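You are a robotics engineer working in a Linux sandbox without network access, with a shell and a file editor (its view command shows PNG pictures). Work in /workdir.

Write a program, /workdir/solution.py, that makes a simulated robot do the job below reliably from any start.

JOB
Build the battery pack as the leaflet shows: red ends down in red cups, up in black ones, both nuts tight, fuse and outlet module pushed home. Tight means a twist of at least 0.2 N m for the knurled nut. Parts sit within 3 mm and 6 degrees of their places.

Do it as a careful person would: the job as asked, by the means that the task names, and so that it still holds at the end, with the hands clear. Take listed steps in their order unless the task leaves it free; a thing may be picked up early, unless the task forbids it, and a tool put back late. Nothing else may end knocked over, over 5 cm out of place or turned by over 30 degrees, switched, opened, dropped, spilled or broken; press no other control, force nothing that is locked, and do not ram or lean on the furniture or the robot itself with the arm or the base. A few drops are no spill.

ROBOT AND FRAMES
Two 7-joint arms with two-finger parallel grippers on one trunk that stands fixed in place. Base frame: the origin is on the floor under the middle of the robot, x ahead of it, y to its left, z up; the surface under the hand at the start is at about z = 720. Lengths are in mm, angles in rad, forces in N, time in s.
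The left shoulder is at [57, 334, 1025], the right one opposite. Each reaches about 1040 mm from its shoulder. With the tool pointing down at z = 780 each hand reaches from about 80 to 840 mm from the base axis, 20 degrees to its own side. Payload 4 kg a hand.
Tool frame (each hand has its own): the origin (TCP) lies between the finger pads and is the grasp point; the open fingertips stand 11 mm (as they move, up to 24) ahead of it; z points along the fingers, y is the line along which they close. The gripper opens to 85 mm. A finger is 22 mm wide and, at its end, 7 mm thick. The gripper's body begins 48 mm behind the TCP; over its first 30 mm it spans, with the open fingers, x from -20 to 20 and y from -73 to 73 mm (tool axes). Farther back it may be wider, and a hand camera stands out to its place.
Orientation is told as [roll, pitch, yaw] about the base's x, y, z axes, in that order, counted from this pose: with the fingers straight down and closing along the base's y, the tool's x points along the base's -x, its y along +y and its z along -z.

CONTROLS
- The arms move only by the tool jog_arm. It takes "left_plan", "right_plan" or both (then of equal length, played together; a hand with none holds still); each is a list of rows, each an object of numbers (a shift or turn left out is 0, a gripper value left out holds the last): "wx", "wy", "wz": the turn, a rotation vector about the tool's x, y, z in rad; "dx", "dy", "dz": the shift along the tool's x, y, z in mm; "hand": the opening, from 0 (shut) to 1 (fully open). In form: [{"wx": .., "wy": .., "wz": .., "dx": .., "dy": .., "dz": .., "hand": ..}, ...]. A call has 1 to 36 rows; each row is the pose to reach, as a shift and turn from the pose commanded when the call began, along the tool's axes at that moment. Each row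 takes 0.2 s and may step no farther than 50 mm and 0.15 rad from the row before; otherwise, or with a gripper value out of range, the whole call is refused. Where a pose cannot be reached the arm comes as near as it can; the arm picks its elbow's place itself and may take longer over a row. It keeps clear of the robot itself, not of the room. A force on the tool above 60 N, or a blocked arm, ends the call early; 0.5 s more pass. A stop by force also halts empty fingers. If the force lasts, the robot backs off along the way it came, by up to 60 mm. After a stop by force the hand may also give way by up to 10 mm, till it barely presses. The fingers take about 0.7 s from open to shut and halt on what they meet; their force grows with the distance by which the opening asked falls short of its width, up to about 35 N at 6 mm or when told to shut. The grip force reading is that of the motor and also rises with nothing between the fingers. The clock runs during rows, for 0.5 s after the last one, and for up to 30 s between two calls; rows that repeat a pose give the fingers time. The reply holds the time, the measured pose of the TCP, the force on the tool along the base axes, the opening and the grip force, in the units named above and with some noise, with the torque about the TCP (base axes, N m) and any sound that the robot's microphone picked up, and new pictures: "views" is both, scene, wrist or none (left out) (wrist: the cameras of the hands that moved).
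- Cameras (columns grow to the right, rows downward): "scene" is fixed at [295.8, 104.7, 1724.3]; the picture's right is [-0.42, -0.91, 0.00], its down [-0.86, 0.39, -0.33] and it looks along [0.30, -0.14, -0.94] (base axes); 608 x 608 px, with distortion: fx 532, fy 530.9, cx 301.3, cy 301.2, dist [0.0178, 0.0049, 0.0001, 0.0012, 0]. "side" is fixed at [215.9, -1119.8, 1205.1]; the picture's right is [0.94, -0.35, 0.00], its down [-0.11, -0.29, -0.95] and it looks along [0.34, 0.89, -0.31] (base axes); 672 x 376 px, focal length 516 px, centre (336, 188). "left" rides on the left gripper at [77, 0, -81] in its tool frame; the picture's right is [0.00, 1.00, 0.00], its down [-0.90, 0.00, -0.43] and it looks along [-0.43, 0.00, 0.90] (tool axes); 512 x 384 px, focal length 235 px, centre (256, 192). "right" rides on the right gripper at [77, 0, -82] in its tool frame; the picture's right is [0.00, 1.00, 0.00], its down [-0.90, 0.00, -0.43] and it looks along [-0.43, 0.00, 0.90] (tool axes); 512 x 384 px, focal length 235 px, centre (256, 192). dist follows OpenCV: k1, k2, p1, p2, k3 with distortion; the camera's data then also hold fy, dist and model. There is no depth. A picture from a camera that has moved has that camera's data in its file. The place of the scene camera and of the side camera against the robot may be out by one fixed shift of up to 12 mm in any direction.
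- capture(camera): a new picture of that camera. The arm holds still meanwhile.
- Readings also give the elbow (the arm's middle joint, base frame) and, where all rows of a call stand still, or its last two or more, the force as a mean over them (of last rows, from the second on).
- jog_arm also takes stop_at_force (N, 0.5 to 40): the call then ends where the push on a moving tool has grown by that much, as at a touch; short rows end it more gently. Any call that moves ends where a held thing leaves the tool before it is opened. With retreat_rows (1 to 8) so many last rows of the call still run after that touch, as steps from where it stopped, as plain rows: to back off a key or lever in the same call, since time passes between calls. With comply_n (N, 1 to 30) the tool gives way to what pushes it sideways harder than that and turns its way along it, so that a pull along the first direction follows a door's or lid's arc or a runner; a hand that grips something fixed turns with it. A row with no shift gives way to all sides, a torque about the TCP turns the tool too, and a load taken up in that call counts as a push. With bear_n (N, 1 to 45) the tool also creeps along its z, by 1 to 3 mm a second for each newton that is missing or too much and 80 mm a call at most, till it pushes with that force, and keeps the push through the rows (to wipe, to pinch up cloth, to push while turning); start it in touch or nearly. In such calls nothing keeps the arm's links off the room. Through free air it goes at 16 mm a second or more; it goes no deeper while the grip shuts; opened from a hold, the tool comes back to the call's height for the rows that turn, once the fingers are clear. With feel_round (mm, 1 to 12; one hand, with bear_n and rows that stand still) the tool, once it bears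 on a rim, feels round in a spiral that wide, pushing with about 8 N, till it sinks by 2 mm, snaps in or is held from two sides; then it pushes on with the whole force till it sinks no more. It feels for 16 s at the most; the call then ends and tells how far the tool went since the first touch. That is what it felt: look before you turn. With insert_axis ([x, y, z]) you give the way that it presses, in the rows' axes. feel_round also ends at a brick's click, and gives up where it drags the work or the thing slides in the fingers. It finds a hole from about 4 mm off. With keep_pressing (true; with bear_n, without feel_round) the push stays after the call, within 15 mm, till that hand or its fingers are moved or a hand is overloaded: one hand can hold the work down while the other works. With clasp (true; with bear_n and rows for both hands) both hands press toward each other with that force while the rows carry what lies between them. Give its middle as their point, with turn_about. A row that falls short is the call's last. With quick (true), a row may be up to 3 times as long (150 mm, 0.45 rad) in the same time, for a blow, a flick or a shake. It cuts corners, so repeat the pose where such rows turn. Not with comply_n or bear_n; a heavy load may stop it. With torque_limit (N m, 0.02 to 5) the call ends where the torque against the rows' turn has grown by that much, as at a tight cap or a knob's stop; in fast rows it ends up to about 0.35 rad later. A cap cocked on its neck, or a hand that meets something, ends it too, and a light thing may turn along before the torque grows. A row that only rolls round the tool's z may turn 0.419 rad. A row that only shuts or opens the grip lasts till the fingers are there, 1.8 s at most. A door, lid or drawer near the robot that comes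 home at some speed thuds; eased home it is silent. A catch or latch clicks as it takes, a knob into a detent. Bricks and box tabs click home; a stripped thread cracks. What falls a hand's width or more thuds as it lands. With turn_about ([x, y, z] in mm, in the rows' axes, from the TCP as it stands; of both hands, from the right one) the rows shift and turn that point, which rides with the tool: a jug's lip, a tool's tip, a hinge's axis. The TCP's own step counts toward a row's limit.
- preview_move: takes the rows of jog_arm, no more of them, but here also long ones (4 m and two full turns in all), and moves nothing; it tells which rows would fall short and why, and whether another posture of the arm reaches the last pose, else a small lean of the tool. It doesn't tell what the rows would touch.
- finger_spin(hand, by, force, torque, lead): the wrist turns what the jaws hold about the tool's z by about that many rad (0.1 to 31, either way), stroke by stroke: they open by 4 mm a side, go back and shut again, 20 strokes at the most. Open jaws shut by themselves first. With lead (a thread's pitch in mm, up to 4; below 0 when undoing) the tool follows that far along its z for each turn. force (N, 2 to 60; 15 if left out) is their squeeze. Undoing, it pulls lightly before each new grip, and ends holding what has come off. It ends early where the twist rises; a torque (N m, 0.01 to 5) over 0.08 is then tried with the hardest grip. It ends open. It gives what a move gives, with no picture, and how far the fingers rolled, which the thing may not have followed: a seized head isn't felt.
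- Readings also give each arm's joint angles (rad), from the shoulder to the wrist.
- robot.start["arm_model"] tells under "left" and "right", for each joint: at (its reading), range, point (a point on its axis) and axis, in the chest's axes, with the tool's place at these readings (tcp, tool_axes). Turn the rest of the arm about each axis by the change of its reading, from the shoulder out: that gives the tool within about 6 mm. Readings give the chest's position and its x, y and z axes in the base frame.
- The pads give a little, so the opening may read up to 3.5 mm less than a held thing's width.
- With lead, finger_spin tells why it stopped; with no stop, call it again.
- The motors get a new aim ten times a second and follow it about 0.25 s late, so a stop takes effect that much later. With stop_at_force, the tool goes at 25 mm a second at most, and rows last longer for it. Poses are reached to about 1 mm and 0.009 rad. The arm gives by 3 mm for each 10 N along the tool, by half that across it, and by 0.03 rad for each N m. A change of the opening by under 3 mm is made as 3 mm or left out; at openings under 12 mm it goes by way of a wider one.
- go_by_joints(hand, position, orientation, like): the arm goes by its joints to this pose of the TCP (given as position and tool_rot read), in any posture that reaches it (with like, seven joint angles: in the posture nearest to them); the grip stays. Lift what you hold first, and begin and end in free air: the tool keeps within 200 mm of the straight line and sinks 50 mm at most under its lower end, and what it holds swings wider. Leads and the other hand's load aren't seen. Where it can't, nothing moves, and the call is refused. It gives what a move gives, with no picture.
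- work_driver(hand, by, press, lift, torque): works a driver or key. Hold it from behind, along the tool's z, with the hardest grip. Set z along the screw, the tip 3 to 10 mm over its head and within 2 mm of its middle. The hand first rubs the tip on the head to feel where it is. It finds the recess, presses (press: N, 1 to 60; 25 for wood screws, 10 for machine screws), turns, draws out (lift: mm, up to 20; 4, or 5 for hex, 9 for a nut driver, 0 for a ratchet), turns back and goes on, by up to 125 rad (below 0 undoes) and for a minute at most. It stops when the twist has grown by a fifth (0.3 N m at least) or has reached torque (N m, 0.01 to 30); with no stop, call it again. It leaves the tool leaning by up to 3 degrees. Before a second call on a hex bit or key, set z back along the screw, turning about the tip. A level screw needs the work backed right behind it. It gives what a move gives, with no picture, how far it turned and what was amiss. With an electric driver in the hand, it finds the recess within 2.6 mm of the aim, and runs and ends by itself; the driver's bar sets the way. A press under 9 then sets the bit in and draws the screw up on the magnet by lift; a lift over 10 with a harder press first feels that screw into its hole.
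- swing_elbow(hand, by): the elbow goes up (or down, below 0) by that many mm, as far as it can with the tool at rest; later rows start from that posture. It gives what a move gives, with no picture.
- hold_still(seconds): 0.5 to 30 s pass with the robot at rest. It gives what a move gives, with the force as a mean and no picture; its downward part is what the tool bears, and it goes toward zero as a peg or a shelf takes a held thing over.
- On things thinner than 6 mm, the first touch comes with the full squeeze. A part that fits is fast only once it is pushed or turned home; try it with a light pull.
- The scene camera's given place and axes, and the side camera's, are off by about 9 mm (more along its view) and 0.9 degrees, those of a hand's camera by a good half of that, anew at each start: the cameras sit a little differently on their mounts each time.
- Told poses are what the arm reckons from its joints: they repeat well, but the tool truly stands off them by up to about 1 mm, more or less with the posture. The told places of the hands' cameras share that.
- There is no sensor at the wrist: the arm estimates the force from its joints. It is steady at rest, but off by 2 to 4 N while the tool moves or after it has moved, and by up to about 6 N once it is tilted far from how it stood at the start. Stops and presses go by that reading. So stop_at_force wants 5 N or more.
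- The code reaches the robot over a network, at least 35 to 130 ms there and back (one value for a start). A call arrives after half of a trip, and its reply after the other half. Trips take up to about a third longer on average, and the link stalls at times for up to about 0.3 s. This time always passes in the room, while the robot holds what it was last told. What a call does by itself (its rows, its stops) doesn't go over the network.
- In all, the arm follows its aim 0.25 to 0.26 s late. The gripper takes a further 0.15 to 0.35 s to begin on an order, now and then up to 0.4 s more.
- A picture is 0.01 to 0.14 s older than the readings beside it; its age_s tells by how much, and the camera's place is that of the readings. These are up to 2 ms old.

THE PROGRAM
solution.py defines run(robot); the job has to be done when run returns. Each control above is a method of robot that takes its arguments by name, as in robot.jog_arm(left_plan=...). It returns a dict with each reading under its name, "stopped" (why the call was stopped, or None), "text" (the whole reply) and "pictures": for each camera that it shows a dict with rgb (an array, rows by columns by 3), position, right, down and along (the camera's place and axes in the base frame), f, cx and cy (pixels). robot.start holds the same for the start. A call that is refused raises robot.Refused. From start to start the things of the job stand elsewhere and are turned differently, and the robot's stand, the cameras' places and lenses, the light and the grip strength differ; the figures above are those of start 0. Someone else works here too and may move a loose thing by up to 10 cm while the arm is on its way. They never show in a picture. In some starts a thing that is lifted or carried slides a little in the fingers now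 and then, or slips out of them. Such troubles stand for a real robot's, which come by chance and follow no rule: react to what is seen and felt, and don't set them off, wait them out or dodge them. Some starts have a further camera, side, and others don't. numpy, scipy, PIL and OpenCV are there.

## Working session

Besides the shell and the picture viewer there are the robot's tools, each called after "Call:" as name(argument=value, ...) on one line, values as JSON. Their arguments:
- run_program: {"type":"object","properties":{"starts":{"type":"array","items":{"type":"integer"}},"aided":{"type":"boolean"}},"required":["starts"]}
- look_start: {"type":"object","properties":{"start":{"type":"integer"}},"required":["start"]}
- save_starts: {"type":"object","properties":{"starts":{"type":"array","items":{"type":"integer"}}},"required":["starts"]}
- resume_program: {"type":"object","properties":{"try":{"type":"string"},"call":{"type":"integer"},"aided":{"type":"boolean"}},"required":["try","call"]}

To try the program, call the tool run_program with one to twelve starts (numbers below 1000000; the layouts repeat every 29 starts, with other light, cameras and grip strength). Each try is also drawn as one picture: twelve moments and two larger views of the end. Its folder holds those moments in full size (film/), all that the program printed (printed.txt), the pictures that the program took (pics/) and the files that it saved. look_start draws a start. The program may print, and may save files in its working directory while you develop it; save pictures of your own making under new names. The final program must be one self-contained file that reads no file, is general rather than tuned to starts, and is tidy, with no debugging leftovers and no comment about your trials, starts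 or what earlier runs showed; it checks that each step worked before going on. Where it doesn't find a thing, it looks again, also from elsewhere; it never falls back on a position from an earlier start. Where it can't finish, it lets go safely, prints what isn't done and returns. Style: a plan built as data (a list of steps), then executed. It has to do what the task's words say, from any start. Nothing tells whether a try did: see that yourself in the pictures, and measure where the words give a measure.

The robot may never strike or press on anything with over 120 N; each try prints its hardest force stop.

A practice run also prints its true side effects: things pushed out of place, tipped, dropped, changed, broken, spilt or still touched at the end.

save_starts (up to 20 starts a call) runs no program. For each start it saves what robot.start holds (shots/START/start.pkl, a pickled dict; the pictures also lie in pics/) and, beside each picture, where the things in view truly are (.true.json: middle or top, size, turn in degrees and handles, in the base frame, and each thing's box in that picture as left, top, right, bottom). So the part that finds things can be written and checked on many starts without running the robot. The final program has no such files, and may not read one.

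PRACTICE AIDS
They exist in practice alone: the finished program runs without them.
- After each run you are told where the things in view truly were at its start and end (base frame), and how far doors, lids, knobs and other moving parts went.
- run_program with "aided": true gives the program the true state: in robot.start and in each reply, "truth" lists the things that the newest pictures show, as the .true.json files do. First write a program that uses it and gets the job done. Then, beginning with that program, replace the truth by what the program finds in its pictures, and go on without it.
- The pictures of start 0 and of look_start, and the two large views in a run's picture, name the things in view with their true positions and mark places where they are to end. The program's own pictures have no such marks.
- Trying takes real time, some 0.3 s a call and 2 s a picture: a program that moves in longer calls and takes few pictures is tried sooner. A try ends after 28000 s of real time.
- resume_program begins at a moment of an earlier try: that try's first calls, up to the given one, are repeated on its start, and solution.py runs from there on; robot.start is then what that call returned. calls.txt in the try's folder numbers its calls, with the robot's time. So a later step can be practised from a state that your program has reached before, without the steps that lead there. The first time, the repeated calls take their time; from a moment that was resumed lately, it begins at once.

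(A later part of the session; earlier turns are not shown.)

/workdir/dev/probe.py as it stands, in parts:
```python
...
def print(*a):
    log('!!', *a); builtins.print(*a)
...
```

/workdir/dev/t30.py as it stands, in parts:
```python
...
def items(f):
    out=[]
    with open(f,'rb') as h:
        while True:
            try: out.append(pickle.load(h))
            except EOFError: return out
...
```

View /workdir/v/m.jpg

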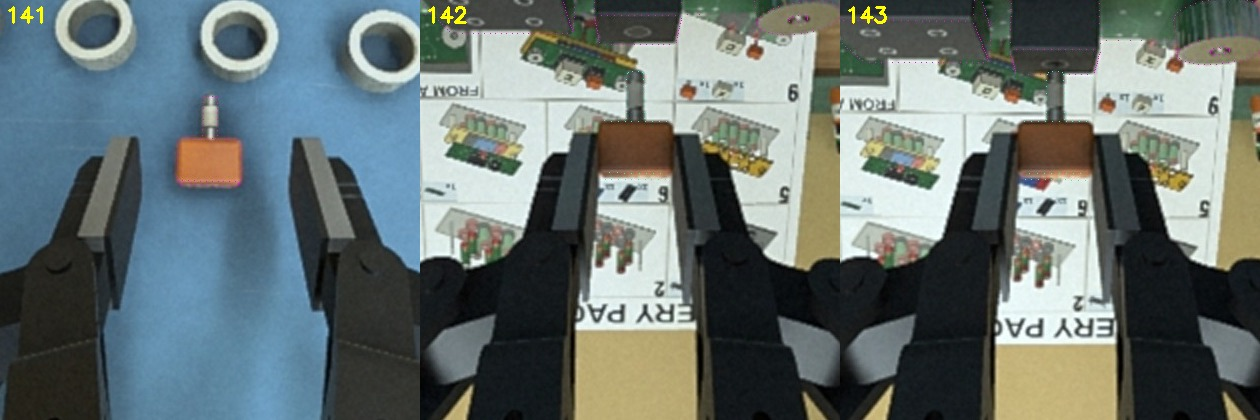

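```bash
cd /workdir/dev; cat st.py t30.py | head -60; cat > t61.py <<'EOF'
from st import *
import time
states=[s for s in items('/workdir/runs/024_start80/states.pkl') if s]
print([s['n'] for s in states][-18:])
EOF
python t61.py
```

```text
from t30 import *
class R0: pass
def builder_at(run,n=None,pick=None):
    r=R0(); r.Refused=ValueError; r.start=items(f'/workdir/runs/{run}/start.pkl')[0]; b=Builder(r)
    sts=[s for s in items(f'/workdir/runs/{run}/states.pkl') if s]
    d=[s for s in sts if (s['n']==n if pick is None else pick(s))][-1 if pick is None else 0]
    b.scene=S=scene_of(d); b.fitted={k:S.things[i] for k,i in d['fitted'].items()}; b.stale=False; b.done=set(d['done'])
    for a,e in zip(b.body.arms,d['arms']):
        a.mount.pose,a.aim,a.error,a.width,a.told,a.opening=e['mount'],e['aim'],e['error'],e['width'],e['told'],e['opening']
        if e['load']: a.load=Thing(SH[e['load'][0]],e['load'][1]); a.load.gripped=e['load'][3]
    return b
def plan_view(S,things=(),tools=(),centre=None,half=130,scale=3):
    R=Relief(S.solids()); c=np.array(centre if centre is not None else things[0].middle[:2]); xs=np.arange(-half,half,1/scale)
    P=np.dstack(np.meshgrid(c[0]-xs,c[1]-xs,indexing='ij')); h=R.heights(P,0)
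    im=cv2.applyColorMap(np.uint8(np.clip((h-715)*2.2,0,255)),cv2.COLORMAP_TURBO)
    def px(p): return np.int32(((c-p[:,:2])+half)*scale)[:,::-1]
    for t in things: cv2.polylines(im,[cv2.convexHull(px(apply(t.pose,t.shape.hull)))],True,(255,255,255),1)
    for T,w in tools:
        for s in moved(T,pads(w)): cv2.polylines(im,[cv2.convexHull(px(solid_hull(s,100)))],True,(0,0,255),1)
    return im
from lib import *
import resource
def items(f):
    out=[]
    with open(f,'rb') as h:
        while True:
            try: out.append(pickle.load(h))
            except EOFError: return out
def views_of(run, ks, mounts=None):
    M={}; V=[]
    for e in items((run if run[0]=='/' else '/workdir/runs/'+run)+'/views.pkl'):
        if e['k'] not in ks: continue
        p=dict(e['pic']); p['rgb']=cv2.imdecode(p['rgb'],1); h=e['arm']
        if h not in M:
            M[h]=Mount(inv(e['tool'])@campose(p))
            if e['state']: a=e['state']['arms'][h=='right']; M[h].pose,M[h].gain=a['mount'],a['gain']
        v=View(p,M[h],e['tool'],e['opening']); v.rgb=p['rgb']; v.k=e['k']; v.state=e['state']; V.append(v)
    return V
SH={s.name:s for s in PARTS}
def scene_of(d):
    S=Scene()
    def th(e):
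        t = Thing(SH[e[0]], e[1]); t.askew, t.gripped, t.seat = e[2:]; return t
    S.mat = Thing(MAT, d['mat']); S.fixtures = [Solid(*f) for f in d['fixtures']]; S.things = [th(e) for e in d['things']]; S.pack = [S.things[i] for i in d['pack']]; return S
if __name__=='__main__':
    for s in eval(sys.argv[1]):
        V=views_of('013_start%d'%s,range(1,13)); t=time.process_time(); t1=time.time(); S=Scene(); S.take_in(V,[])
        print(s,'cpu %.0f wall %.0f'%(time.process_time()-t,time.time()-t1),'MB',resource.getrusage(0).ru_maxrss//1024,[x.name for x in S.missing(PARTS)],[(t.shape.name,t.middle.round()) for t in S.things if t.shape in (FUSE,OUTLET)],flush=True)
[496, 512, 518, 523, 558, 573, 600, 627, 654, 681, 708, 735, 762, 789, 816, 843, 870, 897]
```

```bash
cd /workdir; ls; ls src dev runs | head -120; wc -l src/*.py
```

```text
dev
pics
runs
shots
solution.py
src
start0
v
dev:
S0.pkl
S1.pkl
S10.pkl
S11.pkl
S12.pkl
S13.pkl
S14.pkl
S15.pkl
S16.pkl
S17.pkl
S18.pkl
S19.pkl
S2.pkl
S20.pkl
S21.pkl
S22.pkl
S23.pkl
S24.pkl
S25.pkl
S26.pkl
S27.pkl
S28.pkl
S3.pkl
S4.pkl
S5.pkl
S6.pkl
S7.pkl
S8.pkl
S9.pkl
all.py
bak
base.py
build.py
cal.py
cams4.pkl
crop.py
e1.py
e2.py
e3.py
e4.py
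e5.py
e50.py
e51.py
e52.py
e53.py
e54.py
e55.py
e56.py
e57.py
e58.py
ed.py
endview.py
f.sh
fake.py
gs.py
kin.py
kin2.py
lg.sh
lib.py
m1.py
m2.py
m3.py
m4.py
meas.py
mock.py
mounts.pkl
o1.txt
o2.txt
o3.txt
o4.txt
prints.pkl
probe.py
scene0.pkl
scene1.pkl
scene13.pkl
scene14.pkl
scene16.pkl
scene17.pkl
scene2.pkl
scene21.pkl
scene3.pkl
scene4.pkl
scene8.pkl
scene9.pkl
sheet.py
sift.pkl
sift.py
st.py
t1.py
t10.py
t11.py
t12.py
t13.py
t14.py
t15.py
t16.py
t17.py
t18.py
t19.py
t2.py
t20.py
t21.py
t22.py
t23.py
t24.py
t3.py
t30.py
t31.py
t32.py
t33.py
t34.py
t35.py
t36.py
t37.py
t38.py
t39.py
t4.py
t40.py
t41.py
   258 src/10_geometry.py
   189 src/20_shapes.py
   316 src/30_vision.py
   170 src/35_search.py
   348 src/40_scene.py
    60 src/45_relief.py
   297 src/50_arms.py
   299 src/60_routes.py
   425 src/70_work.py
    36 src/90_plan.py
  2398 total
```

```bash
cd /workdir; cat src/70_work.py
```

```text
# ---------------------------------------------------------------------------
# The work: looking, fetching, passing, seating, and checking each of them.
# ---------------------------------------------------------------------------

# Stations of a hand camera: x and distance from the middle of the point that it looks at, heading and tilt.
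# The second sweep is made only where the first one leaves something unfound; after trouble they are staggered.
SWEEPS = (
    ((620, 330, 180, 0), (660, 110, 225, -5), (740, 110, -25, 25), (760, 340, 0, 25), (570, 250, 0, 20), (690, 190, -90, 0)),
    ((700, 480, -90, 0), (620, 80, -90, 0), (850, 140, -20, 35), (830, 420, 15, 35), (590, 470, 30, 15), (560, 100, -30, 10)),
)
STATION_ORDER = ((0, 1), (1, 0), (2, 3), (3, 2), (4, 5), (5, 4))
STAGGERS = (0, 35, -35)
SHOWINGS = ((-35, 25), (30, 0))
UNSEEN_TABLE = [box(680, 0, 420, 1400, TABLE_HEIGHT, 850), box(980, 0, 160, 1400, TABLE_HEIGHT, 1020)]
TOUCH, PUSH = 7.0, 22.0
GIVE = 0.8
SEEN = 0.25
SEATED, PLUGGED, PLUG_GRIP = 4.0, 5.5, 11.5
THREAD, PITCH, STROKE, TWIST, TIGHT = 5.5, 1.0, 3.2, 0.33, 0.26
NUT_GRIP, NUT_OPENING = 3.5, 38
MOST_MOVES, MOST_TROUBLES, MOST_CHECKS, MOST_SPINS = 60, 15, 3, 80
AIMS = (0.5, 0.5, 0.6, 0.8, np.inf)


class Builder:
    """Carries out the steps of the plan."""

    def __init__(self, robot):
        self.body, self.scene = Body(robot), Scene()
        self.fitted, self.done, self.troubles, self.failures = {}, set(), 0, []
        self.stale, self.doubtful = True, False

    def relief(self, *but):
        return Relief(self.scene.solids(*but) or UNSEEN_TABLE)

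    def seat(self, step):
        return self.scene.one(step.host).pose @ step.offset

    # -- Looking --

    def sweep(self, stations):
        """Views of the whole mat from both hands."""
        middle, views = (self.scene.mat.middle[1] if self.scene.mat else -50) + STAGGERS[self.troubles % 3], []
        for pair in STATION_ORDER:
            goals = {}
            for arm, station in zip(self.body.arms, pair):
                x, y, heading, tilt = stations[station]
                point = np.array([x, middle + arm.side * y, TABLE_HEIGHT + MAT_THICKNESS])
                goals[arm] = arm.looking_at(point, 330, facing(arm.side * heading, tilt)), FULL_OPENING
            self.body.travel(goals, self.relief())
            for arm in self.body.arms:
                views.append(self.body.look(arm))
                views[-1].cover_hand(arm.load.solids if arm.load else ())
        return views

    def take_stock(self):
        views, held = [], [arm.load for arm in self.body.arms if arm.load]
        for stations in SWEEPS:
            views += self.sweep(stations)
            self.scene.take_in(views, held)
            if not self.scene.missing(PARTS, held):
                break
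        if not self.scene.pack:
            raise Trouble("the base was not found")
        self.stale = False

    def glance(self, arm, things):
        """One picture, which sets right the poses of the hand, its load and some things."""
        view, hiding = self.body.look(arm), []
        view.error.pose = np.eye(4) if things else arm.error
        if arm.load:
            (score, arm.load.pose), (slid_score, _) = self.scene.fit_load([view], arm.load)
            if slid_score > score + 0.12 + 0.1 * arm.checks or score < SEEN and not arm.checks:
                raise Trouble(f"the {arm.load.shape.name} may have slid in the fingers")
            hiding = moved(view.hand, arm.load.solids)
        if things:
            if self.scene.follow(view, things, hiding) < SEEN:
                self.stale = True
                raise Trouble(f"the {things[0].shape.name} is not where it was")
            arm.error = view.error.pose
        return view

    def examine(self, arm):
        """Shows a load to the other hand's camera in two attitudes, to learn how it lies in the fingers."""
        other, load, shots = self.body.other(arm), arm.load, []
        arm.error = other.error = np.eye(4)
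        point, attitude = np.array([620, arm.side * 20, 950]), facing(arm.side * 75, 72)
        eye = point - apply(attitude, other.told_mount[:3, 3] + (170 + load.shape.radius / 2) * (Z - X / 8))
        for heading, lean in SHOWINGS:
            shown = pose(point) @ turn(X, -arm.side * lean) @ facing(arm.side * heading, 0) @ pose(-load.middle)
            self.body.travel({arm: (shown, None), other: (pose(eye) @ attitude, FULL_OPENING)}, self.relief())
            shots.append((arm.told, self.body.look(other)))
        for told, view in shots:
            view.tool = arm.told @ inv(told) @ view.tool
        (score, place), slid = self.scene.fit_load([self.body.look(arm)] + [view for _, view in shots], load)
        if slid[0] > score + 0.04:
            score, place = slid
        load.pose = load.gripped = place
        arm.checks += 1
        if score < SEEN or arm.checks > MOST_CHECKS:
            self.shed(arm)

    # -- Handling --

    def take_hold(self, arm, thing, place, width):
        """Shuts a hand on a part that is at a place."""
        self.body.grip(arm, 0)
        if not width - 5 < arm.opening < width + 2.5:
            self.body.grip(arm, max(width, arm.opening) + 8)
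            raise Trouble(f"the fingers did not shut on the {thing.shape.name}")
        thing.pose = thing.gripped = squared(thing.shape, inv(arm.tool) @ place, width)
        arm.load, arm.width, arm.checks = thing, width, 0

    def let_go(self, arm, place):
        """Opens a hand as far as there is room, leaves its part at a place, and rises."""
        thing, arm.load = arm.load, None
        self.body.grip(arm, arm.width + self.relief().slack(arm.tool, arm.width, 14))
        thing.pose, thing.askew = place, False
        self.scene.things.append(thing)
        self.body.rise(arm, 6, 20, 42)
        return thing

    def sink(self, arm, level, force=TOUCH):
        """Goes straight down till the hand pushes with a force, or would at a level. Returns its height over that."""
        depths, whole = [0.0], arm.target[2, 3] - level + force * GIVE
        while depths[-1] < whole:
            depths.append(min(depths[-1] + (5 if 6 < depths[-1] < whole - 22 and force == TOUCH else 2), whole))
        self.body.play({arm: [shift(z=-depth) @ arm.target for depth in depths[1:] or depths]}, stop_at_force=force)
        height = arm.tool[2, 3] - level
        if gap(arm.aim, arm.told)[0] > 3:
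            self.body.play({arm: [shift(z=-1) @ arm.tool]})
        return height

    def shed(self, arm):
        """Puts down a load on a free spot by touch, however it lies in the fingers."""
        shape, attitude = arm.load.shape, aligning(arm.target[:3, 2], -Z) @ pose(axes=arm.target[:3, :3])
        lowest = pose(free_spots(self.body, self.scene, shape)[0] + fingertip(arm.opening) * Z) @ attitude
        self.body.travel({arm: (arm.within_reach(shift(z=2 * shape.radius) @ lowest), None)}, self.relief())
        self.sink(arm, lowest[2, 3])
        arm.load, self.stale = None, True
        self.body.grip(arm, min(arm.opening + 14, FULL_OPENING))

    def creep(self, arm, path):
        """Goes through row poses as far as nothing is in the way. Returns whether the hand got within 2 mm of the end."""
        reply = self.body.play({arm: [arm.within_reach(tool) for tool in path]}, stop_at_force=10)
        return not reply["stopped"] or arm.tool[2, 3] < path[-1][2, 3] + 2

    def approach(self, move, opening):
        """Looks at a move's thing from just over it. Returns the way down to it, or None if it lies otherwise than thought."""
        arm, thing, planned = move.arm, move.thing, move.thing.pose
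        rise = self.relief().excess(move.tool[None], arm.bulk(opening), 12)[0] + 18
        self.body.travel({arm: (shift(z=rise) @ move.tool, opening)}, self.relief())
        view = self.glance(arm, [thing])
        if not self.troubles and next(self.scene.gone(view), None):
            raise Trouble("something has been moved")
        if self.scene.turn_round(view, thing):
            return None
        if thing.shape.fold == ROUND:
            thing.pose = pose(thing.pose[:3, 3]) @ aligning(planned[:3, 2], thing.pose[:3, 2]) @ pose(axes=planned[:3, :3])
        tool = thing.pose @ inv(planned) @ move.tool
        return stretch(arm.target, shift(z=rise - 6) @ tool, 10) + [shift(z=z) @ tool for z in (*np.arange(rise - 14, 6, -8), 3, 0)]

    def fetch(self, move, step):
        arm, thing = move.arm, move.thing
        path = self.approach(move, min(move.width + self.relief(thing).slack(move.tool, move.width, 20), FULL_OPENING))
        if path:
            if not self.creep(arm, path):
                raise Trouble(f"the fingers met something on the way to the {thing.shape.name}")
            self.take_hold(arm, thing, thing.pose, move.width)
            self.scene.things.remove(thing)

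    def push(self, move, step):
        arm, path = move.arm, self.approach(move, 40)
        if path:
            self.body.grip(arm, 0)
            self.stale = True
            self.failures.append((arm, move.tool))
            if self.creep(arm, path):
                self.body.glide(arm, move.taking @ arm.target, 3, stop_at_force=14)
                self.body.glide(arm, pose(-2 * unit(move.taking[:3, 3])) @ arm.target)
            self.body.rise(arm, 6, 20, 42)

    def hand_over(self, move, step):
        giver, taker, planned = move.arm, self.body.other(move.arm), move.arm.load.pose
        opening, taker.error = min(move.width + 16, FULL_OPENING), np.eye(4)
        self.body.travel({giver: (move.tool, None), taker: (move.tool @ move.taking @ shift(z=-STANDOFF), opening)}, self.relief())
        self.glance(giver, [])
        offered, views = Thing(step.shape, giver.tool @ giver.load.pose), [self.body.look(taker)]
        goal = offered.pose @ inv(planned) @ move.taking
        self.body.glide(taker, goal @ shift(z=-24))
        try:
            if self.body.glide(taker, goal, 8, stop_at_force=10)["stopped"]:
                raise Trouble("the hands did not meet well")
            views.append(self.body.look(taker))
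            fingers = Solids(moved(giver.tool, gripper(giver.opening)))
            traces = [Trace(view, offered, fingers) for view in views]
            adjust(traces, [Freedom([offered], pose(offered.middle), OFFERED)], [3, 2, 1.5])
            self.take_hold(taker, giver.load, offered.pose, move.width)
        except Trouble:
            self.body.glide(taker, goal @ shift(z=-STANDOFF))
            raise
        giver.load = None
        self.body.grip(giver, min(giver.width + 12, FULL_OPENING))
        self.body.glide(giver, giver.target @ shift(z=-STANDOFF))

    def park(self, move, step):
        arm, planned = move.arm, move.arm.load.pose
        self.body.travel({arm: (shift(z=16) @ move.tool, None)}, self.relief())
        self.glance(arm, [])
        tool = move.tool @ planned @ inv(arm.load.pose)
        self.body.glide(arm, shift(z=6) @ tool)
        if self.sink(arm, tool[2, 3]) > SEATED:
            self.stale = True
            raise Trouble("something is in the way on the mat")
        self.glance(arm, [self.let_go(arm, move.tool @ planned)])

    def deliver(self, move, step):
        arm = move.arm
        twin = inv(self.seat(step)) @ move.tool @ arm.load.pose

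        def over(height):
            return shift(z=height) @ self.seat(step) @ twin @ inv(arm.load.pose)

        def lower(path):
            if not self.creep(arm, path):
                self.stale = True
                raise Trouble(f"something is in the way of the {step.shape.name}")

        low, foot = step.entry + 3, apply(self.seat(step), step.shape.hull)[:, 2].min()
        high = max(self.relief().excess(move.tool[None], arm.bulk(arm.opening), 16)[0] + 14, low + 8, CRUISE + 10 - foot)
        covering = step.shape in LARGE_PARTS
        self.body.travel({arm: (shift(-70 * covering) @ over(high), None)}, self.relief())
        self.glance(arm, self.scene.pack)
        lower(stretch(arm.target, over(high), 25) + stretch(over(high), over(low + 3), 5) + [over(low)])
        for near_enough in AIMS:
            self.glance(arm, [] if covering else self.scene.pack)
            arm.aim = arm.told
            if self.miss(arm, over(0)) < near_enough:
                break
            self.body.play({arm: stretch(arm.target, over(low + 3), 20) + [over(low + 1.5), over(low)]})
        step.insert(self, arm, step, over(0)[2, 3])
        self.adopt(self.let_go(arm, self.seat(step)), step)
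        self.confirm(arm, step)

    @staticmethod
    def miss(arm, tool):
        """How far, sideways, the underside of the load is from where it would be at a tool pose."""
        hull = apply(arm.load.pose, arm.load.shape.hull)
        now, then = apply(arm.tool, hull), apply(tool, hull)
        return norm((now - then)[then[:, 2] < then[:, 2].min() + 1, :2], axis=1).max()

    def in_seat(self, thing, step):
        """Whether a thing is in a step's seat, or farther down its thread than that."""
        seat = self.seat(step)
        place = shift(z=np.clip(apply(seat, thing.shape.middle)[2] - thing.middle[2], 0, THREAD)) @ thing.pose
        return any(np.less(gap(place, twin), (2.5, 7)).all() for twin in seat @ step.shape.twins)

    def adopt(self, thing, step):
        self.scene.join(thing, self.scene.one(step.host).seat @ step.offset)
        self.fitted[step.name] = thing

    def confirm(self, arm, step):
        """Looks whether a step's part is in its seat; if not, it counts as loose again."""
        if self.scene.bears_out(self.glance(arm, self.scene.pack), self.fitted[step.name], True) is False:
            self.scene.pack.remove(self.fitted.pop(step.name))
            raise Trouble(f"the {step.shape.name} is not seen in its place")

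    # -- Ways to bring a part home; `level` is the height of the hand when the part is there --

    def feel_round(self, arm, level):
        """Feels for the hole with a part that bears on a rim, and lowers it. Returns its height over its seat."""
        self.body.play({arm: [arm.target]}, bear_n=8, feel_round=3, insert_axis=(-arm.tool[2, :3]).tolist())
        return self.sink(arm, level)

    def slide_home(self, arm, step, level):
        height = self.sink(arm, level)
        if height > SEATED:
            height = self.feel_round(arm, level)
        if height > SEATED:
            raise Trouble(f"the {step.shape.name} does not go down")
        return height

    def set_on_thread(self, arm, step, level):
        if self.slide_home(arm, step, level) < -SEATED:
            arm.load.pose = arm.load.gripped = arm.load.pose @ about(NUT.middle, UPSIDE_DOWN)
            raise Trouble("the nut does not take the thread this way up")

    def plug_in(self, arm, step, level):
        if self.sink(arm, level) < PLUG_GRIP and self.sink(arm, level, PUSH) < PLUGGED:
            return
        if self.feel_round(arm, level) > PLUG_GRIP or self.sink(arm, level, PUSH) > PLUGGED:
            raise Trouble(f"the {step.shape.name} does not go in")

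    # -- Ways to make a part fast once it is in --

    def hover(self, step, height, opening):
        """Brings the hand that reaches it best over a step's part, pointing at a spot on that part's axis.

        Returns the arm, and its pose with the fingertips at that spot.
        """
        def pointing(attitude):
            tips = apply(self.fitted[step.name].pose, height * Z)
            return pose(tips, attitude[:3, :3]) @ shift(z=-fingertip(opening))

        options = []
        for arm, heading in itertools.product(self.body.arms, range(0, 360, 15)):
            tool = pointing(arm.within_reach(shift(z=3) @ pointing(facing(heading, 0))))
            cost = arm.strain(tool) + angle(tool[:3, 2], -Z) / 2 + 40 * abs(tool[2, 1]) + gap(arm.tool, tool)[0] / 1000
            options.append((cost + self.relief().crowding(shift(z=3)[None] @ tool, opening)[0].clip(0, 9), arm, tool))
        _, arm, tool = min(options, key=lambda option: option[0])
        self.body.travel({arm: (shift(z=24) @ tool, opening)}, self.relief())
        self.glance(arm, self.scene.pack)
        self.body.play({arm: [arm.within_reach(shift(z=z) @ pointing(tool)) for z in (20, 16, 13)]})
        return arm, pointing(tool)

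    def press_home(self, step):
        arm, tool = self.hover(step, step.shape.high[2], 0)
        self.sink(arm, tool[2, 3])
        height = self.sink(arm, tool[2, 3], PUSH + 8)
        self.body.rise(arm, 6, 20, 42)
        self.confirm(arm, step)
        if height > SEATED:
            raise Trouble(f"the {step.shape.name} stands proud")

    def gauge(self, arm, nut):
        """Looks how high on its rod a nut is, and returns its height over the board."""
        self.scene.sound(self.glance(arm, self.scene.pack), nut, BOARD_TOP + np.arange(-1, THREAD + 3, 0.25))
        return nut.seat[2, 3] - BOARD_TOP

    def spin(self, arm, tool, height):
        """Turns a nut down from a height till it stops; `tool` is where the hand is then. Returns why it stopped.

        A hand that has to lean would rock the pack in long strokes. It makes short ones, in which its pads stay upright.
        """
        lean, turns = angle(tool[:3, 2], -Z), 0.0
        by, back = (STROKE / lean, STROKE / lean / 2) if lean > 1.2 else (31, 0)
        for _ in range(MOST_SPINS):
            start = shift(z=max(height - turns * PITCH, 0)) @ tool @ turn(Z, -np.degrees(back))
            self.body.play({arm: stretch(arm.target, start, 5, 8, arm.windings(start)[0])})
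            reply = self.body.work(arm, "finger_spin", by=by, force=15, torque=TWIST, lead=PITCH)
            turns += reply["fingers rolled"] / (2 * np.pi)
            if reply["stopped"] or turns * PITCH > 2 * THREAD:
                break
        return reply["stopped"] or ""

    def tighten(self, step):
        nut = self.fitted[step.name]
        arm, tool = self.hover(step, NUT_GRIP, NUT_OPENING)
        height = np.clip(self.gauge(arm, nut), 0, THREAD)
        tool = shift(z=BOARD_TOP - nut.seat[2, 3]) @ tool
        self.body.play({arm: [shift(z=height + z) @ tool for z in (9, 5, 2, 0)]}, stop_at_force=10)
        why = self.spin(arm, tool, height)
        self.body.rise(arm, 5, 14)
        height = self.gauge(arm, nut)
        self.body.rise(arm, 28)
        self.confirm(arm, step)
        slipping = re.search(r"at about ([\d.]+) N m", why)
        if height > 2.5 or not (float(slipping[1]) >= TIGHT if slipping else "torque" in why):
            raise Trouble("the nut is not tight")

    # -- One step --

    def advance(self, step):
        """Makes the next move toward the end of a step."""
        if self.doubtful and self.body.holder:
            self.examine(self.body.holder)
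        self.doubtful = False
        if self.stale:
            self.take_stock()
        if step.name in self.fitted:
            if step.secure:
                step.secure(self, step)
            self.done.add(step.name)
            return
        things = [thing for thing in self.scene.loose if thing.shape is step.shape]
        for thing in things:
            if self.in_seat(thing, step):
                return self.adopt(thing, step)
        if not things and not self.body.holder:
            raise Trouble(f"no {step.shape.name} was found")
        move = Router(self.body, self.scene, step, self.seat(step), self.failures).next_move(things)
        if move is NO_MOVE:
            if self.body.holder:
                self.shed(self.body.holder)
            raise Trouble(f"no way was found to fit the {step.shape.name}")
        try:
            getattr(self, move.kind)(move, step)
        except Trouble:
            self.failures.append((move.arm, move.taking if move.kind == "hand_over" else move.tool))
            if move.thing in self.scene.loose and self.troubles:
                self.scene.things.remove(move.thing)
            raise

    def recover(self):
        """After trouble the hands rise; a part that is still held is to be examined, else all is looked over anew."""
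        for arm in self.body.arms:
            with contextlib.suppress(Trouble):
                if arm.tool[2, 3] < 930:
                    self.body.rise(arm, 8, 25, 50)
        self.doubtful, self.stale = True, self.stale or not self.body.holder

    def carry_out(self, step):
        """Returns whether the step got done."""
        self.troubles, self.failures = 0, []
        for _ in range(MOST_MOVES):
            try:
                self.advance(step)
            except Trouble as trouble:
                print(f"{step.name}: {trouble}")
                self.troubles += 1
                self.recover()
            if step.name in self.done or self.troubles == MOST_TROUBLES:
                break
        return step.name in self.done

    def stand_clear(self):
        """Puts down what is still held, and takes the hands away from the work."""
        for arm in self.body.arms:
            with contextlib.suppress(Trouble):
                if arm.load:
                    self.shed(arm)
        with contextlib.suppress(Trouble):
            self.body.travel({arm: (arm.rest, None) for arm in self.body.arms}, self.relief())
```

```bash
cd /workdir; cat src/60_routes.py
```

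```text
# ---------------------------------------------------------------------------
# Routes: by which grasps, and through which hands, a part gets to its seat.
# ---------------------------------------------------------------------------

LEANS = (0, 2, 4, 6, 8, 12, 16, 22, 30, 38, 45)
MEETING_POINTS = grid((520, 590), (-100, 0, 100), (900, 950))
STANDOFF = 70.0
RESERVE = 5.0
PUSH_LENGTHS = (42, 18)
PUSH_ATTITUDES = np.array([facing(heading, tilt) @ turn(Z, roll) for tilt in (0, 14, 28, 42, 56)
                           for heading in range(0, 360 if tilt else 90, 30) for roll in range(0, 360, 90)])

Move = namedtuple("Move", "cost kind arm tool width thing taking", defaults=(None,) * 6)
NO_MOVE = Move(np.inf)


def pinches(shape):
    """The pairs of faces by which a part can be pinched: a frame between them (y across), their size, and a cost."""
    low, high = shape.handle.bounds()
    middle, (length, width, height) = pose((low + high) / 2), high - low
    if shape.fold == ROUND:
        yield middle, (1, width, height), 0
    else:
        yield middle, (length, width, height), 0
        yield middle @ turn(Z, 90), (width, length, height), 0
    ends = np.outer([shape.low[2] + 0.3, shape.high[2] - 0.3], Z)
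    if len(shape.rests) > 1 and shape.body.distance(ends).max() < 0:
        yield pose(ends.mean(0)) @ turn(X, 90), (5, shape.high[2] - shape.low[2], 5), 2.5


@functools.cache
def grasps_of(shape):
    """The ways to hold a part: tool poses in its own frame, the widths that they shut on, and their costs."""
    is_round, found = shape.fold == ROUND, []
    pitches = {(side + sense * lean) % 360: lean for side in range(0, 360, 90) for lean in LEANS for sense in (1, -1)}
    for frame, (length, width, height), price in pinches(shape):
        if width > 70:
            continue
        face = grid(spaced(-length / 2, length / 2, 1), [0], spaced(-height / 2, height / 2, 0.5))
        full, tip, hand = min(length, 22) * min(height, 17) * 2, fingertip(width), Solids(gripper(width + 1))
        if is_round and height > 40:
            places = grid(np.array([-1, -0.55, 0, 0.55, 1]) * (height / 2 - 9), [0], [2.5, 4.5, 6.5, 9.5])
        else:
            places = grid([0], [0] if is_round and not price else [-9, -4.5, 0, 4.5, 9], [-2.7, -1, 0.5, 2, 3.5, 5, 8])
        for (pitch, lean), (anchor, offset, depth) in itertools.product(pitches.items(), places):
            if is_round and pitch > (8 if price else 180):
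                continue
            tool = shift(z=anchor) @ turn(Y, pitch) @ DOWN @ shift(offset, 0, depth - tip)
            across, _, along = apply(inv(tool), face).T
            touching = (np.abs(across) < 10.5) & (along < tip - 0.5)
            bite = tip - along[touching].min(initial=tip)
            if touching.sum() < (0.8 if price else 0.2) * full or bite > 30:
                continue
            if hand.distance(apply(inv(frame @ tool), shape.hull), 1).min() > 0.3:
                firm = min(touching.sum() / full, 1) * min(0.4 + bite / 10, 1)
                lever = abs(anchor * np.sin(np.radians(pitch))) / 50 + abs(offset) / 12
                cost = price + 3 * (1 - firm) + lean / 25 + lever + ramp(bite, 19, 45)
                found += [(frame @ tool @ turn(Z, roll), round(width, 1), cost) for roll in (0, 180)]
    return tuple(np.array(column) for column in zip(*found))


def settled(shape, place):
    """The same pose, but for a lying round part spun so that its y axis is level."""
    if shape.fold != ROUND or abs(place[2, 2]) > 0.8:
        return place
    return place @ turn(Z, np.degrees(np.arctan2(place[2, 1], place[2, 0])))


def squared(shape, held, width):
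    """The pose in the tool frame that a part takes when the pads shut on it."""
    endwise = abs(held[1, 2]) > 0.7
    across = unit(held[1, :3] * [1, 1, 0]) if shape.fold == ROUND and not endwise else np.round(held[1, :3])
    held = about(fingertip(width) * Z, aligning(held[:3, :3] @ across, Y)) @ held
    return shift(y=-apply(held, shape.middle if endwise else shape.handle.centres[0])[1]) @ held


def apart(takings, given, taken):
    """Whether hands at some poses in another's frame face it, and their pads keep apart while they shut on those widths."""
    axes, half = takings[..., :3, :3], np.array([11, 7.5, 19])
    clear, along_ours, along_theirs = axes[..., 2, 2] < 0.15, half + np.abs(axes) @ half, half + half @ np.abs(axes)
    for sides in itertools.product((1, -1), repeat=2):
        ours, theirs = (np.outer(side * (width / 2 + half[1]), Y) + np.outer(fingertip(width) - half[2], Z)
                        for side, width in zip(sides, (given, taken)))
        offset = takings[..., :3, 3] + np.einsum("...ij,...j->...i", axes, theirs) - ours
        gaps = np.maximum(np.abs(offset) - along_ours, np.abs(np.einsum("...ij,...i->...j", axes, offset)) - along_theirs)
        clear &= gaps.max(-1) > 2.5
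    return clear


def least(costs, most):
    """The indices of the lowest finite costs."""
    return np.argsort(costs, axis=None)[:min(np.isfinite(costs).sum(), most)]


def free_spots(body, scene, shape):
    """Two spots on the mat that have room for a part, and that both hands reach easily."""
    points = apply(scene.mat.pose, grid(either_way(140, 20), either_way(360, 20), [MAT_THICKNESS + 5]))
    room = Solids(scene.solids()[1:]).distance(points, 150) - norm((shape.high - shape.low)[:2]) / 2
    farthest = np.max([norm(points - arm.shoulder, axis=1) for arm in body.arms], 0)
    scores, spots = 3 * np.minimum(room, 55) - np.maximum(farthest, 690) - 1000 * (room < 12), []
    for _ in range(2):
        spots.append(points[scores.argmax()])
        scores[norm(points - spots[-1], axis=1) < 70] = -np.inf
    return spots


class Router:
    """Finds the next move toward one seat. Costs are kept as arrays over all grasps; a part in a hand adds its own."""

    def __init__(self, body, scene, step, seat, failures):
        self.body, self.scene, self.shape, self.relief = body, scene, step.shape, Relief(scene.solids())
        self.failures, self.twins = failures, step.shape.twins[::1 + len(step.shape.twins) // 12]
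        self.grasps, self.widths, self.costs = grasps_of(step.shape)
        self.holder = body.holder
        if self.holder:
            self.grasps = np.concatenate([self.grasps, [inv(self.holder.load.pose)]])
            self.widths, self.costs = np.append(self.widths, self.holder.width), np.append(self.costs, np.inf)
        self.known, self.endings = {}, {}
        for arm in body.arms:
            costs, tools = self.holds(arm, seat, self.relief, step.entry + 5)
            lean = np.degrees(np.arccos(np.clip(-tools[:, 2, 2], -1, 1)))
            self.endings[arm] = np.where(lean < step.most_lean, costs + 3 * (lean / step.most_lean) ** 2, np.inf), tools

    def dread(self, arm, poses):
        """What each pose costs for being much like those in which moves of that arm have failed."""
        count = sum((norm(poses[..., :3, 3] - failed[:3, 3], axis=-1) < 20) & ((poses * failed)[..., :3, :3].sum((-1, -2)) > 2.7)
                    for which, failed in self.failures if which is arm)
        return count ** 2 / 2

    def holds(self, arm, place, relief, rise=25):
        """For each grasp: what it costs an arm to hold the part by it at a place and `rise` above, and its tool pose.

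        Grasps that are still to be made have to leave some reach and room to spare.
        """
        tools = (settled(self.shape, place) @ self.shape.twins)[None] @ self.grasps[:, None]
        costs = np.full(tools.shape[:2], np.inf)
        steep, made = tools[..., 2, 2] < -0.5, np.broadcast_to(np.isinf(self.costs)[:, None], costs.shape)
        costs[steep] = np.maximum(*(arm.strain(shift(z=z) @ tools[steep], RESERVE * ~made[steep]) for z in (0, rise)))
        for width in np.unique(self.widths):
            live = np.isfinite(costs) & (self.widths == width)[:, None]
            eased = tools[live] + np.multiply.outer(made[live], shift(z=1.5) - np.eye(4))
            costs[live] += relief.crowding(eased, width) + 4 * np.abs(eased[:, 2, 1])
        costs += self.dread(arm, tools)
        best = np.arange(len(costs)), costs.argmin(1)
        return costs[best], tools[best]

    def remembered(self, arm, place):
        key = arm, place.tobytes()
            self.known[key] = self.holds(arm, place, self.relief)

    def seating(self, arm, costs):
        """Straight to the seat. Like the other ways, it returns the grasp to use and the move to make with it."""
        more, tools = self.endings[arm]
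        best = (costs + more).argmin()
        return best, Move(costs[best] + more[best], "deliver", arm, tools[best])

    def passing(self, arm, costs):
        """Through the other hand."""
        offers = self.costs + self.endings[self.body.other(arm)][0]
        gives, takes = least(costs, 300), least(offers, 300)
        totals = costs[gives, None] + offers[takes]
        for row, give in zip(totals, gives):
            if (arm, give) not in self.known:
                takings = (inv(self.grasps[give]) @ self.twins)[:, None] @ self.grasps[takes]
                self.known[arm, give] = apart(takings, self.widths[give], self.widths[takes]).any(0)
            row[~self.known[arm, give]] = np.inf
        for pair in least(totals, 30):
            give, take = gives[pair // len(takes)], takes[pair % len(takes)]
            if (arm, give, take) not in self.known:
                self.known[arm, give, take] = self.meeting(arm, give, take)
            move = self.known[arm, give, take]
            if np.isfinite(move.cost):
                return give, move._replace(cost=totals.flat[pair] + move.cost / 2 + 2)
        return 0, NO_MOVE

    def meeting(self, giver, give, take):
        """Where two hands had best meet, to pass the part from one grasp to another."""
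        taker, giving, best = self.body.other(giver), self.grasps[give], NO_MOVE
        hand, points = Solids(gripper(self.widths[give] + 12)), np.vstack(hand_points(round(self.widths[take] + 16)))
        rolls = np.array([pose(point) @ turn(Y, roll) for point in MEETING_POINTS for roll in range(0, 360, 20)])
        takings = self.twins @ self.grasps[take]
        for taking in takings[apart(inv(giving) @ takings, self.widths[give], self.widths[[take]])]:
            relative = inv(giving) @ taking
            if self.dread(giver, relative) > 1 or hand.distance(apply(relative, points), 3).min() < 2.5:
                continue
            places = rolls @ aligning(giving[:3, 2] - taking[:3, 2], -giver.side * Y) @ pose(-self.shape.middle)
            costs = sum(np.maximum(arm.strain(places @ grasp), arm.strain(places @ grasp @ shift(z=-STANDOFF)))
                        for arm, grasp in ((giver, giving), (taker, taking))) + (places[:, 2, 3] - 850) / 500
            for i in np.argsort(costs)[:min((costs < best.cost).sum(), 12)]:
                tools = places[i] @ np.array([giving, taking, giving @ shift(z=-STANDOFF), taking @ shift(z=-STANDOFF)])
                if self.relief.excess(tools, points, 16).max() < -30:
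                    best = Move(costs[i], "hand_over", giver, tools[0], self.widths[take], None, relative)
                    break
        return best

    def parking(self, arm, costs, rests=None, hopeful=False):
        """By way of a free spot, on which the part is stood or laid; if `hopeful`, even with no route from there."""
        best = 0, NO_MOVE
        rests = rests or [rest for rest in self.shape.rests[:1 + (self.shape.fold == ROUND)] if abs(rest[2, 2]) > 0.5]
        for (x, y, _), rest in itertools.product(free_spots(self.body, self.scene, self.shape), rests):
            for yaw in self.shape.yaws(rest, 45):
                place = self.shape.resting(rest, x, y, yaw, TABLE_HEIGHT + MAT_THICKNESS)
                more, tools = self.remembered(arm, place)
                grasp = (costs + more).argmin()
                cost = costs[grasp] + more[grasp] + 3
                if cost < best[1].cost:
                    cost += min(self.onward(place), 30 if hopeful else np.inf)
                    if cost < best[1].cost:
                        best = grasp, Move(cost, "park", arm, tools[grasp])
        return best

    def laying(self, arm, costs):
        return self.parking(arm, costs, self.shape.rests, True)

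    def onward(self, place):
        """The cost of going on from a parking place."""
        key = place.tobytes()
            starts = [(arm, self.costs + self.remembered(arm, place)[0]) for arm in self.body.arms]
            self.known[key] = self.cheapest(starts, (self.seating, self.passing))[2].cost

    @staticmethod
    def cheapest(starts, ways):
        """The best start, grasp and move. A more roundabout way is tried only while the best one is dear."""
        best = 0, 0, NO_MOVE
        for rank, way in enumerate(ways):
            for i, (arm, costs) in enumerate(starts):
                if costs.min() + (0, 3.5, 5, 12)[rank] < best[2].cost:
                    best = min(best, (i, *way(arm, costs)), key=lambda option: option[2].cost)
        return best

    def next_move(self, things):
        """What to do next with the part in hand, or else with one of some loose things. Strays on the pack come first."""
        ways = self.seating, self.passing, self.parking, self.laying
        strays = [thing for thing in things if self.scene.over_pack(thing)]
        if self.holder:
            return self.cheapest([(self.holder, np.where(np.isinf(self.costs), 0, np.inf))], ways[2 * bool(strays):])[2]
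        best, things = NO_MOVE, strays or things
        for skews in ([(0, 0)], [(0, 20), (0, -20), (13, 0), (13, 20), (13, -20)]):
            picks = [self.pick(arm, thing, *skew) for thing in things for arm in self.body.arms for skew in skews]
            i, grasp, move = self.cheapest([(arm, costs) for arm, _, costs, _ in picks], ways)
            if move.cost < best.cost:
                arm, thing, _, tools = picks[i]
                best = Move(move.cost, "fetch", arm, tools[grasp], self.widths[grasp], thing)
            if best.cost < np.inf:
                return best
        return min((self.pushing(thing) for thing in things), key=lambda move: move.cost)

    def pick(self, arm, thing, tip, yaw):
        """The costs and tool poses of picking a thing up; with a tip or a yaw, the fingers are to turn it so far."""
        skew = about(thing.middle, turn(np.cross(thing.middle - arm.shoulder, Z), tip) @ turn(Z, yaw))
        costs, tools = self.holds(arm, skew @ thing.pose, Relief(self.scene.solids(thing)))
        return arm, thing, self.costs + costs + tip / 10 + abs(yaw) / 20, tools

    def pushing(self, thing):
        """For a thing that no grasp has room for: a push with shut fingertips, toward open mat."""
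        hull, own, others = apply(thing.pose, thing.shape.hull), Solids(thing.solids), Solids(self.scene.solids(thing))
        hull, relief = hull[hull[:, 2] > hull[:, 2].min() + 2.5], Relief(others.items)
        sides, best = Solids(others.items[1:]), NO_MOVE
        for heading, length in itertools.product(range(0, 360, 20), PUSH_LENGTHS):
            way = turn(Z, heading)[:3, 0]
            ahead = [others.distance(hull + share * length * way).min() for share in (0, 0.3, 0.6, 1)]
            floors = self.scene.floor(thing.middle + np.outer([0, length, length + 70], way))
            if min(ahead) < min(ahead[0], 0) - 1.5 or floors[0] != floors[1] or not floors[2]:
                continue
            farthest = min(norm(thing.middle + length * way - arm.shoulder) for arm in self.body.arms)
            cost = 20 - sides.distance(hull + length * way, 60).mean() / 4 + max(farthest - 780, 0) / 8
            spots = hull - 2.5 * way
            spots = spots[(own.distance(spots) > 1.1) & (np.abs((spots - thing.middle) @ np.cross(Z, way)) < 3 + thing.shape.radius / 6)]
            if cost < best.cost and len(spots):
                move = self.pushing_along(spots[::1 + len(spots) // 25], way, length, own, relief)
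                best = min(best, move._replace(cost=cost + move.cost, thing=thing), key=lambda option: option.cost)
        return best

    def pushing_along(self, spots, way, length, own, relief):
        """The best pose from which to push some way, with the lowest corner of the fingertips at one of some spots."""
        corners = grid([-11, 0, 11], [-7.5, 0, 7.5], [fingertip(0)]) @ PUSH_ATTITUDES[:, :3, :3].transpose(0, 2, 1)
        leading = np.array([rows[rows @ (way - Z) > (rows @ (way - Z)).max() - 1].mean(0) for rows in corners])
        tools = np.repeat(PUSH_ATTITUDES, len(spots), 0)
        tools[:, :3, 3] = (spots - leading[:, None]).reshape(-1, 3)
        (fingers, body), best = hand_points(0), NO_MOVE
        costs = np.array([arm.strain(tools, RESERVE) + arm.strain(pose(length * way + 30 * Z) @ tools, RESERVE) + self.dread(arm, tools)
                          for arm in self.body.arms]) / 2 + 2 * (1 + tools[:, 2, 2])
        for share, (points, margin, below) in itertools.product((0, 1, 0.5), ((fingers, 1, 1), (body, 5, 4))):
            live = np.flatnonzero(np.isfinite(costs).any(0))
            costs[:, live[relief.excess(pose(share * length * way) @ tools[live], points, margin) > -below]] = np.inf
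        for which, i in zip(*np.unravel_index(least(costs, 400), costs.shape)):
            points = apply(tools[i], fingers)
            if min(own.distance(points + z * Z, 3).min() for z in (0, 5, 12)) > 0.7:
                depth = -min(own.distance(points + far * way, 3).min() for far in (6, 9))
                cost = costs[which, i] + 3 * max(3 - depth, 0)
                if cost < best.cost and depth > 0.7:
                    best = Move(cost, "push", self.body.arms[which], tools[i], 0, None, pose(length * way))
        return best
```

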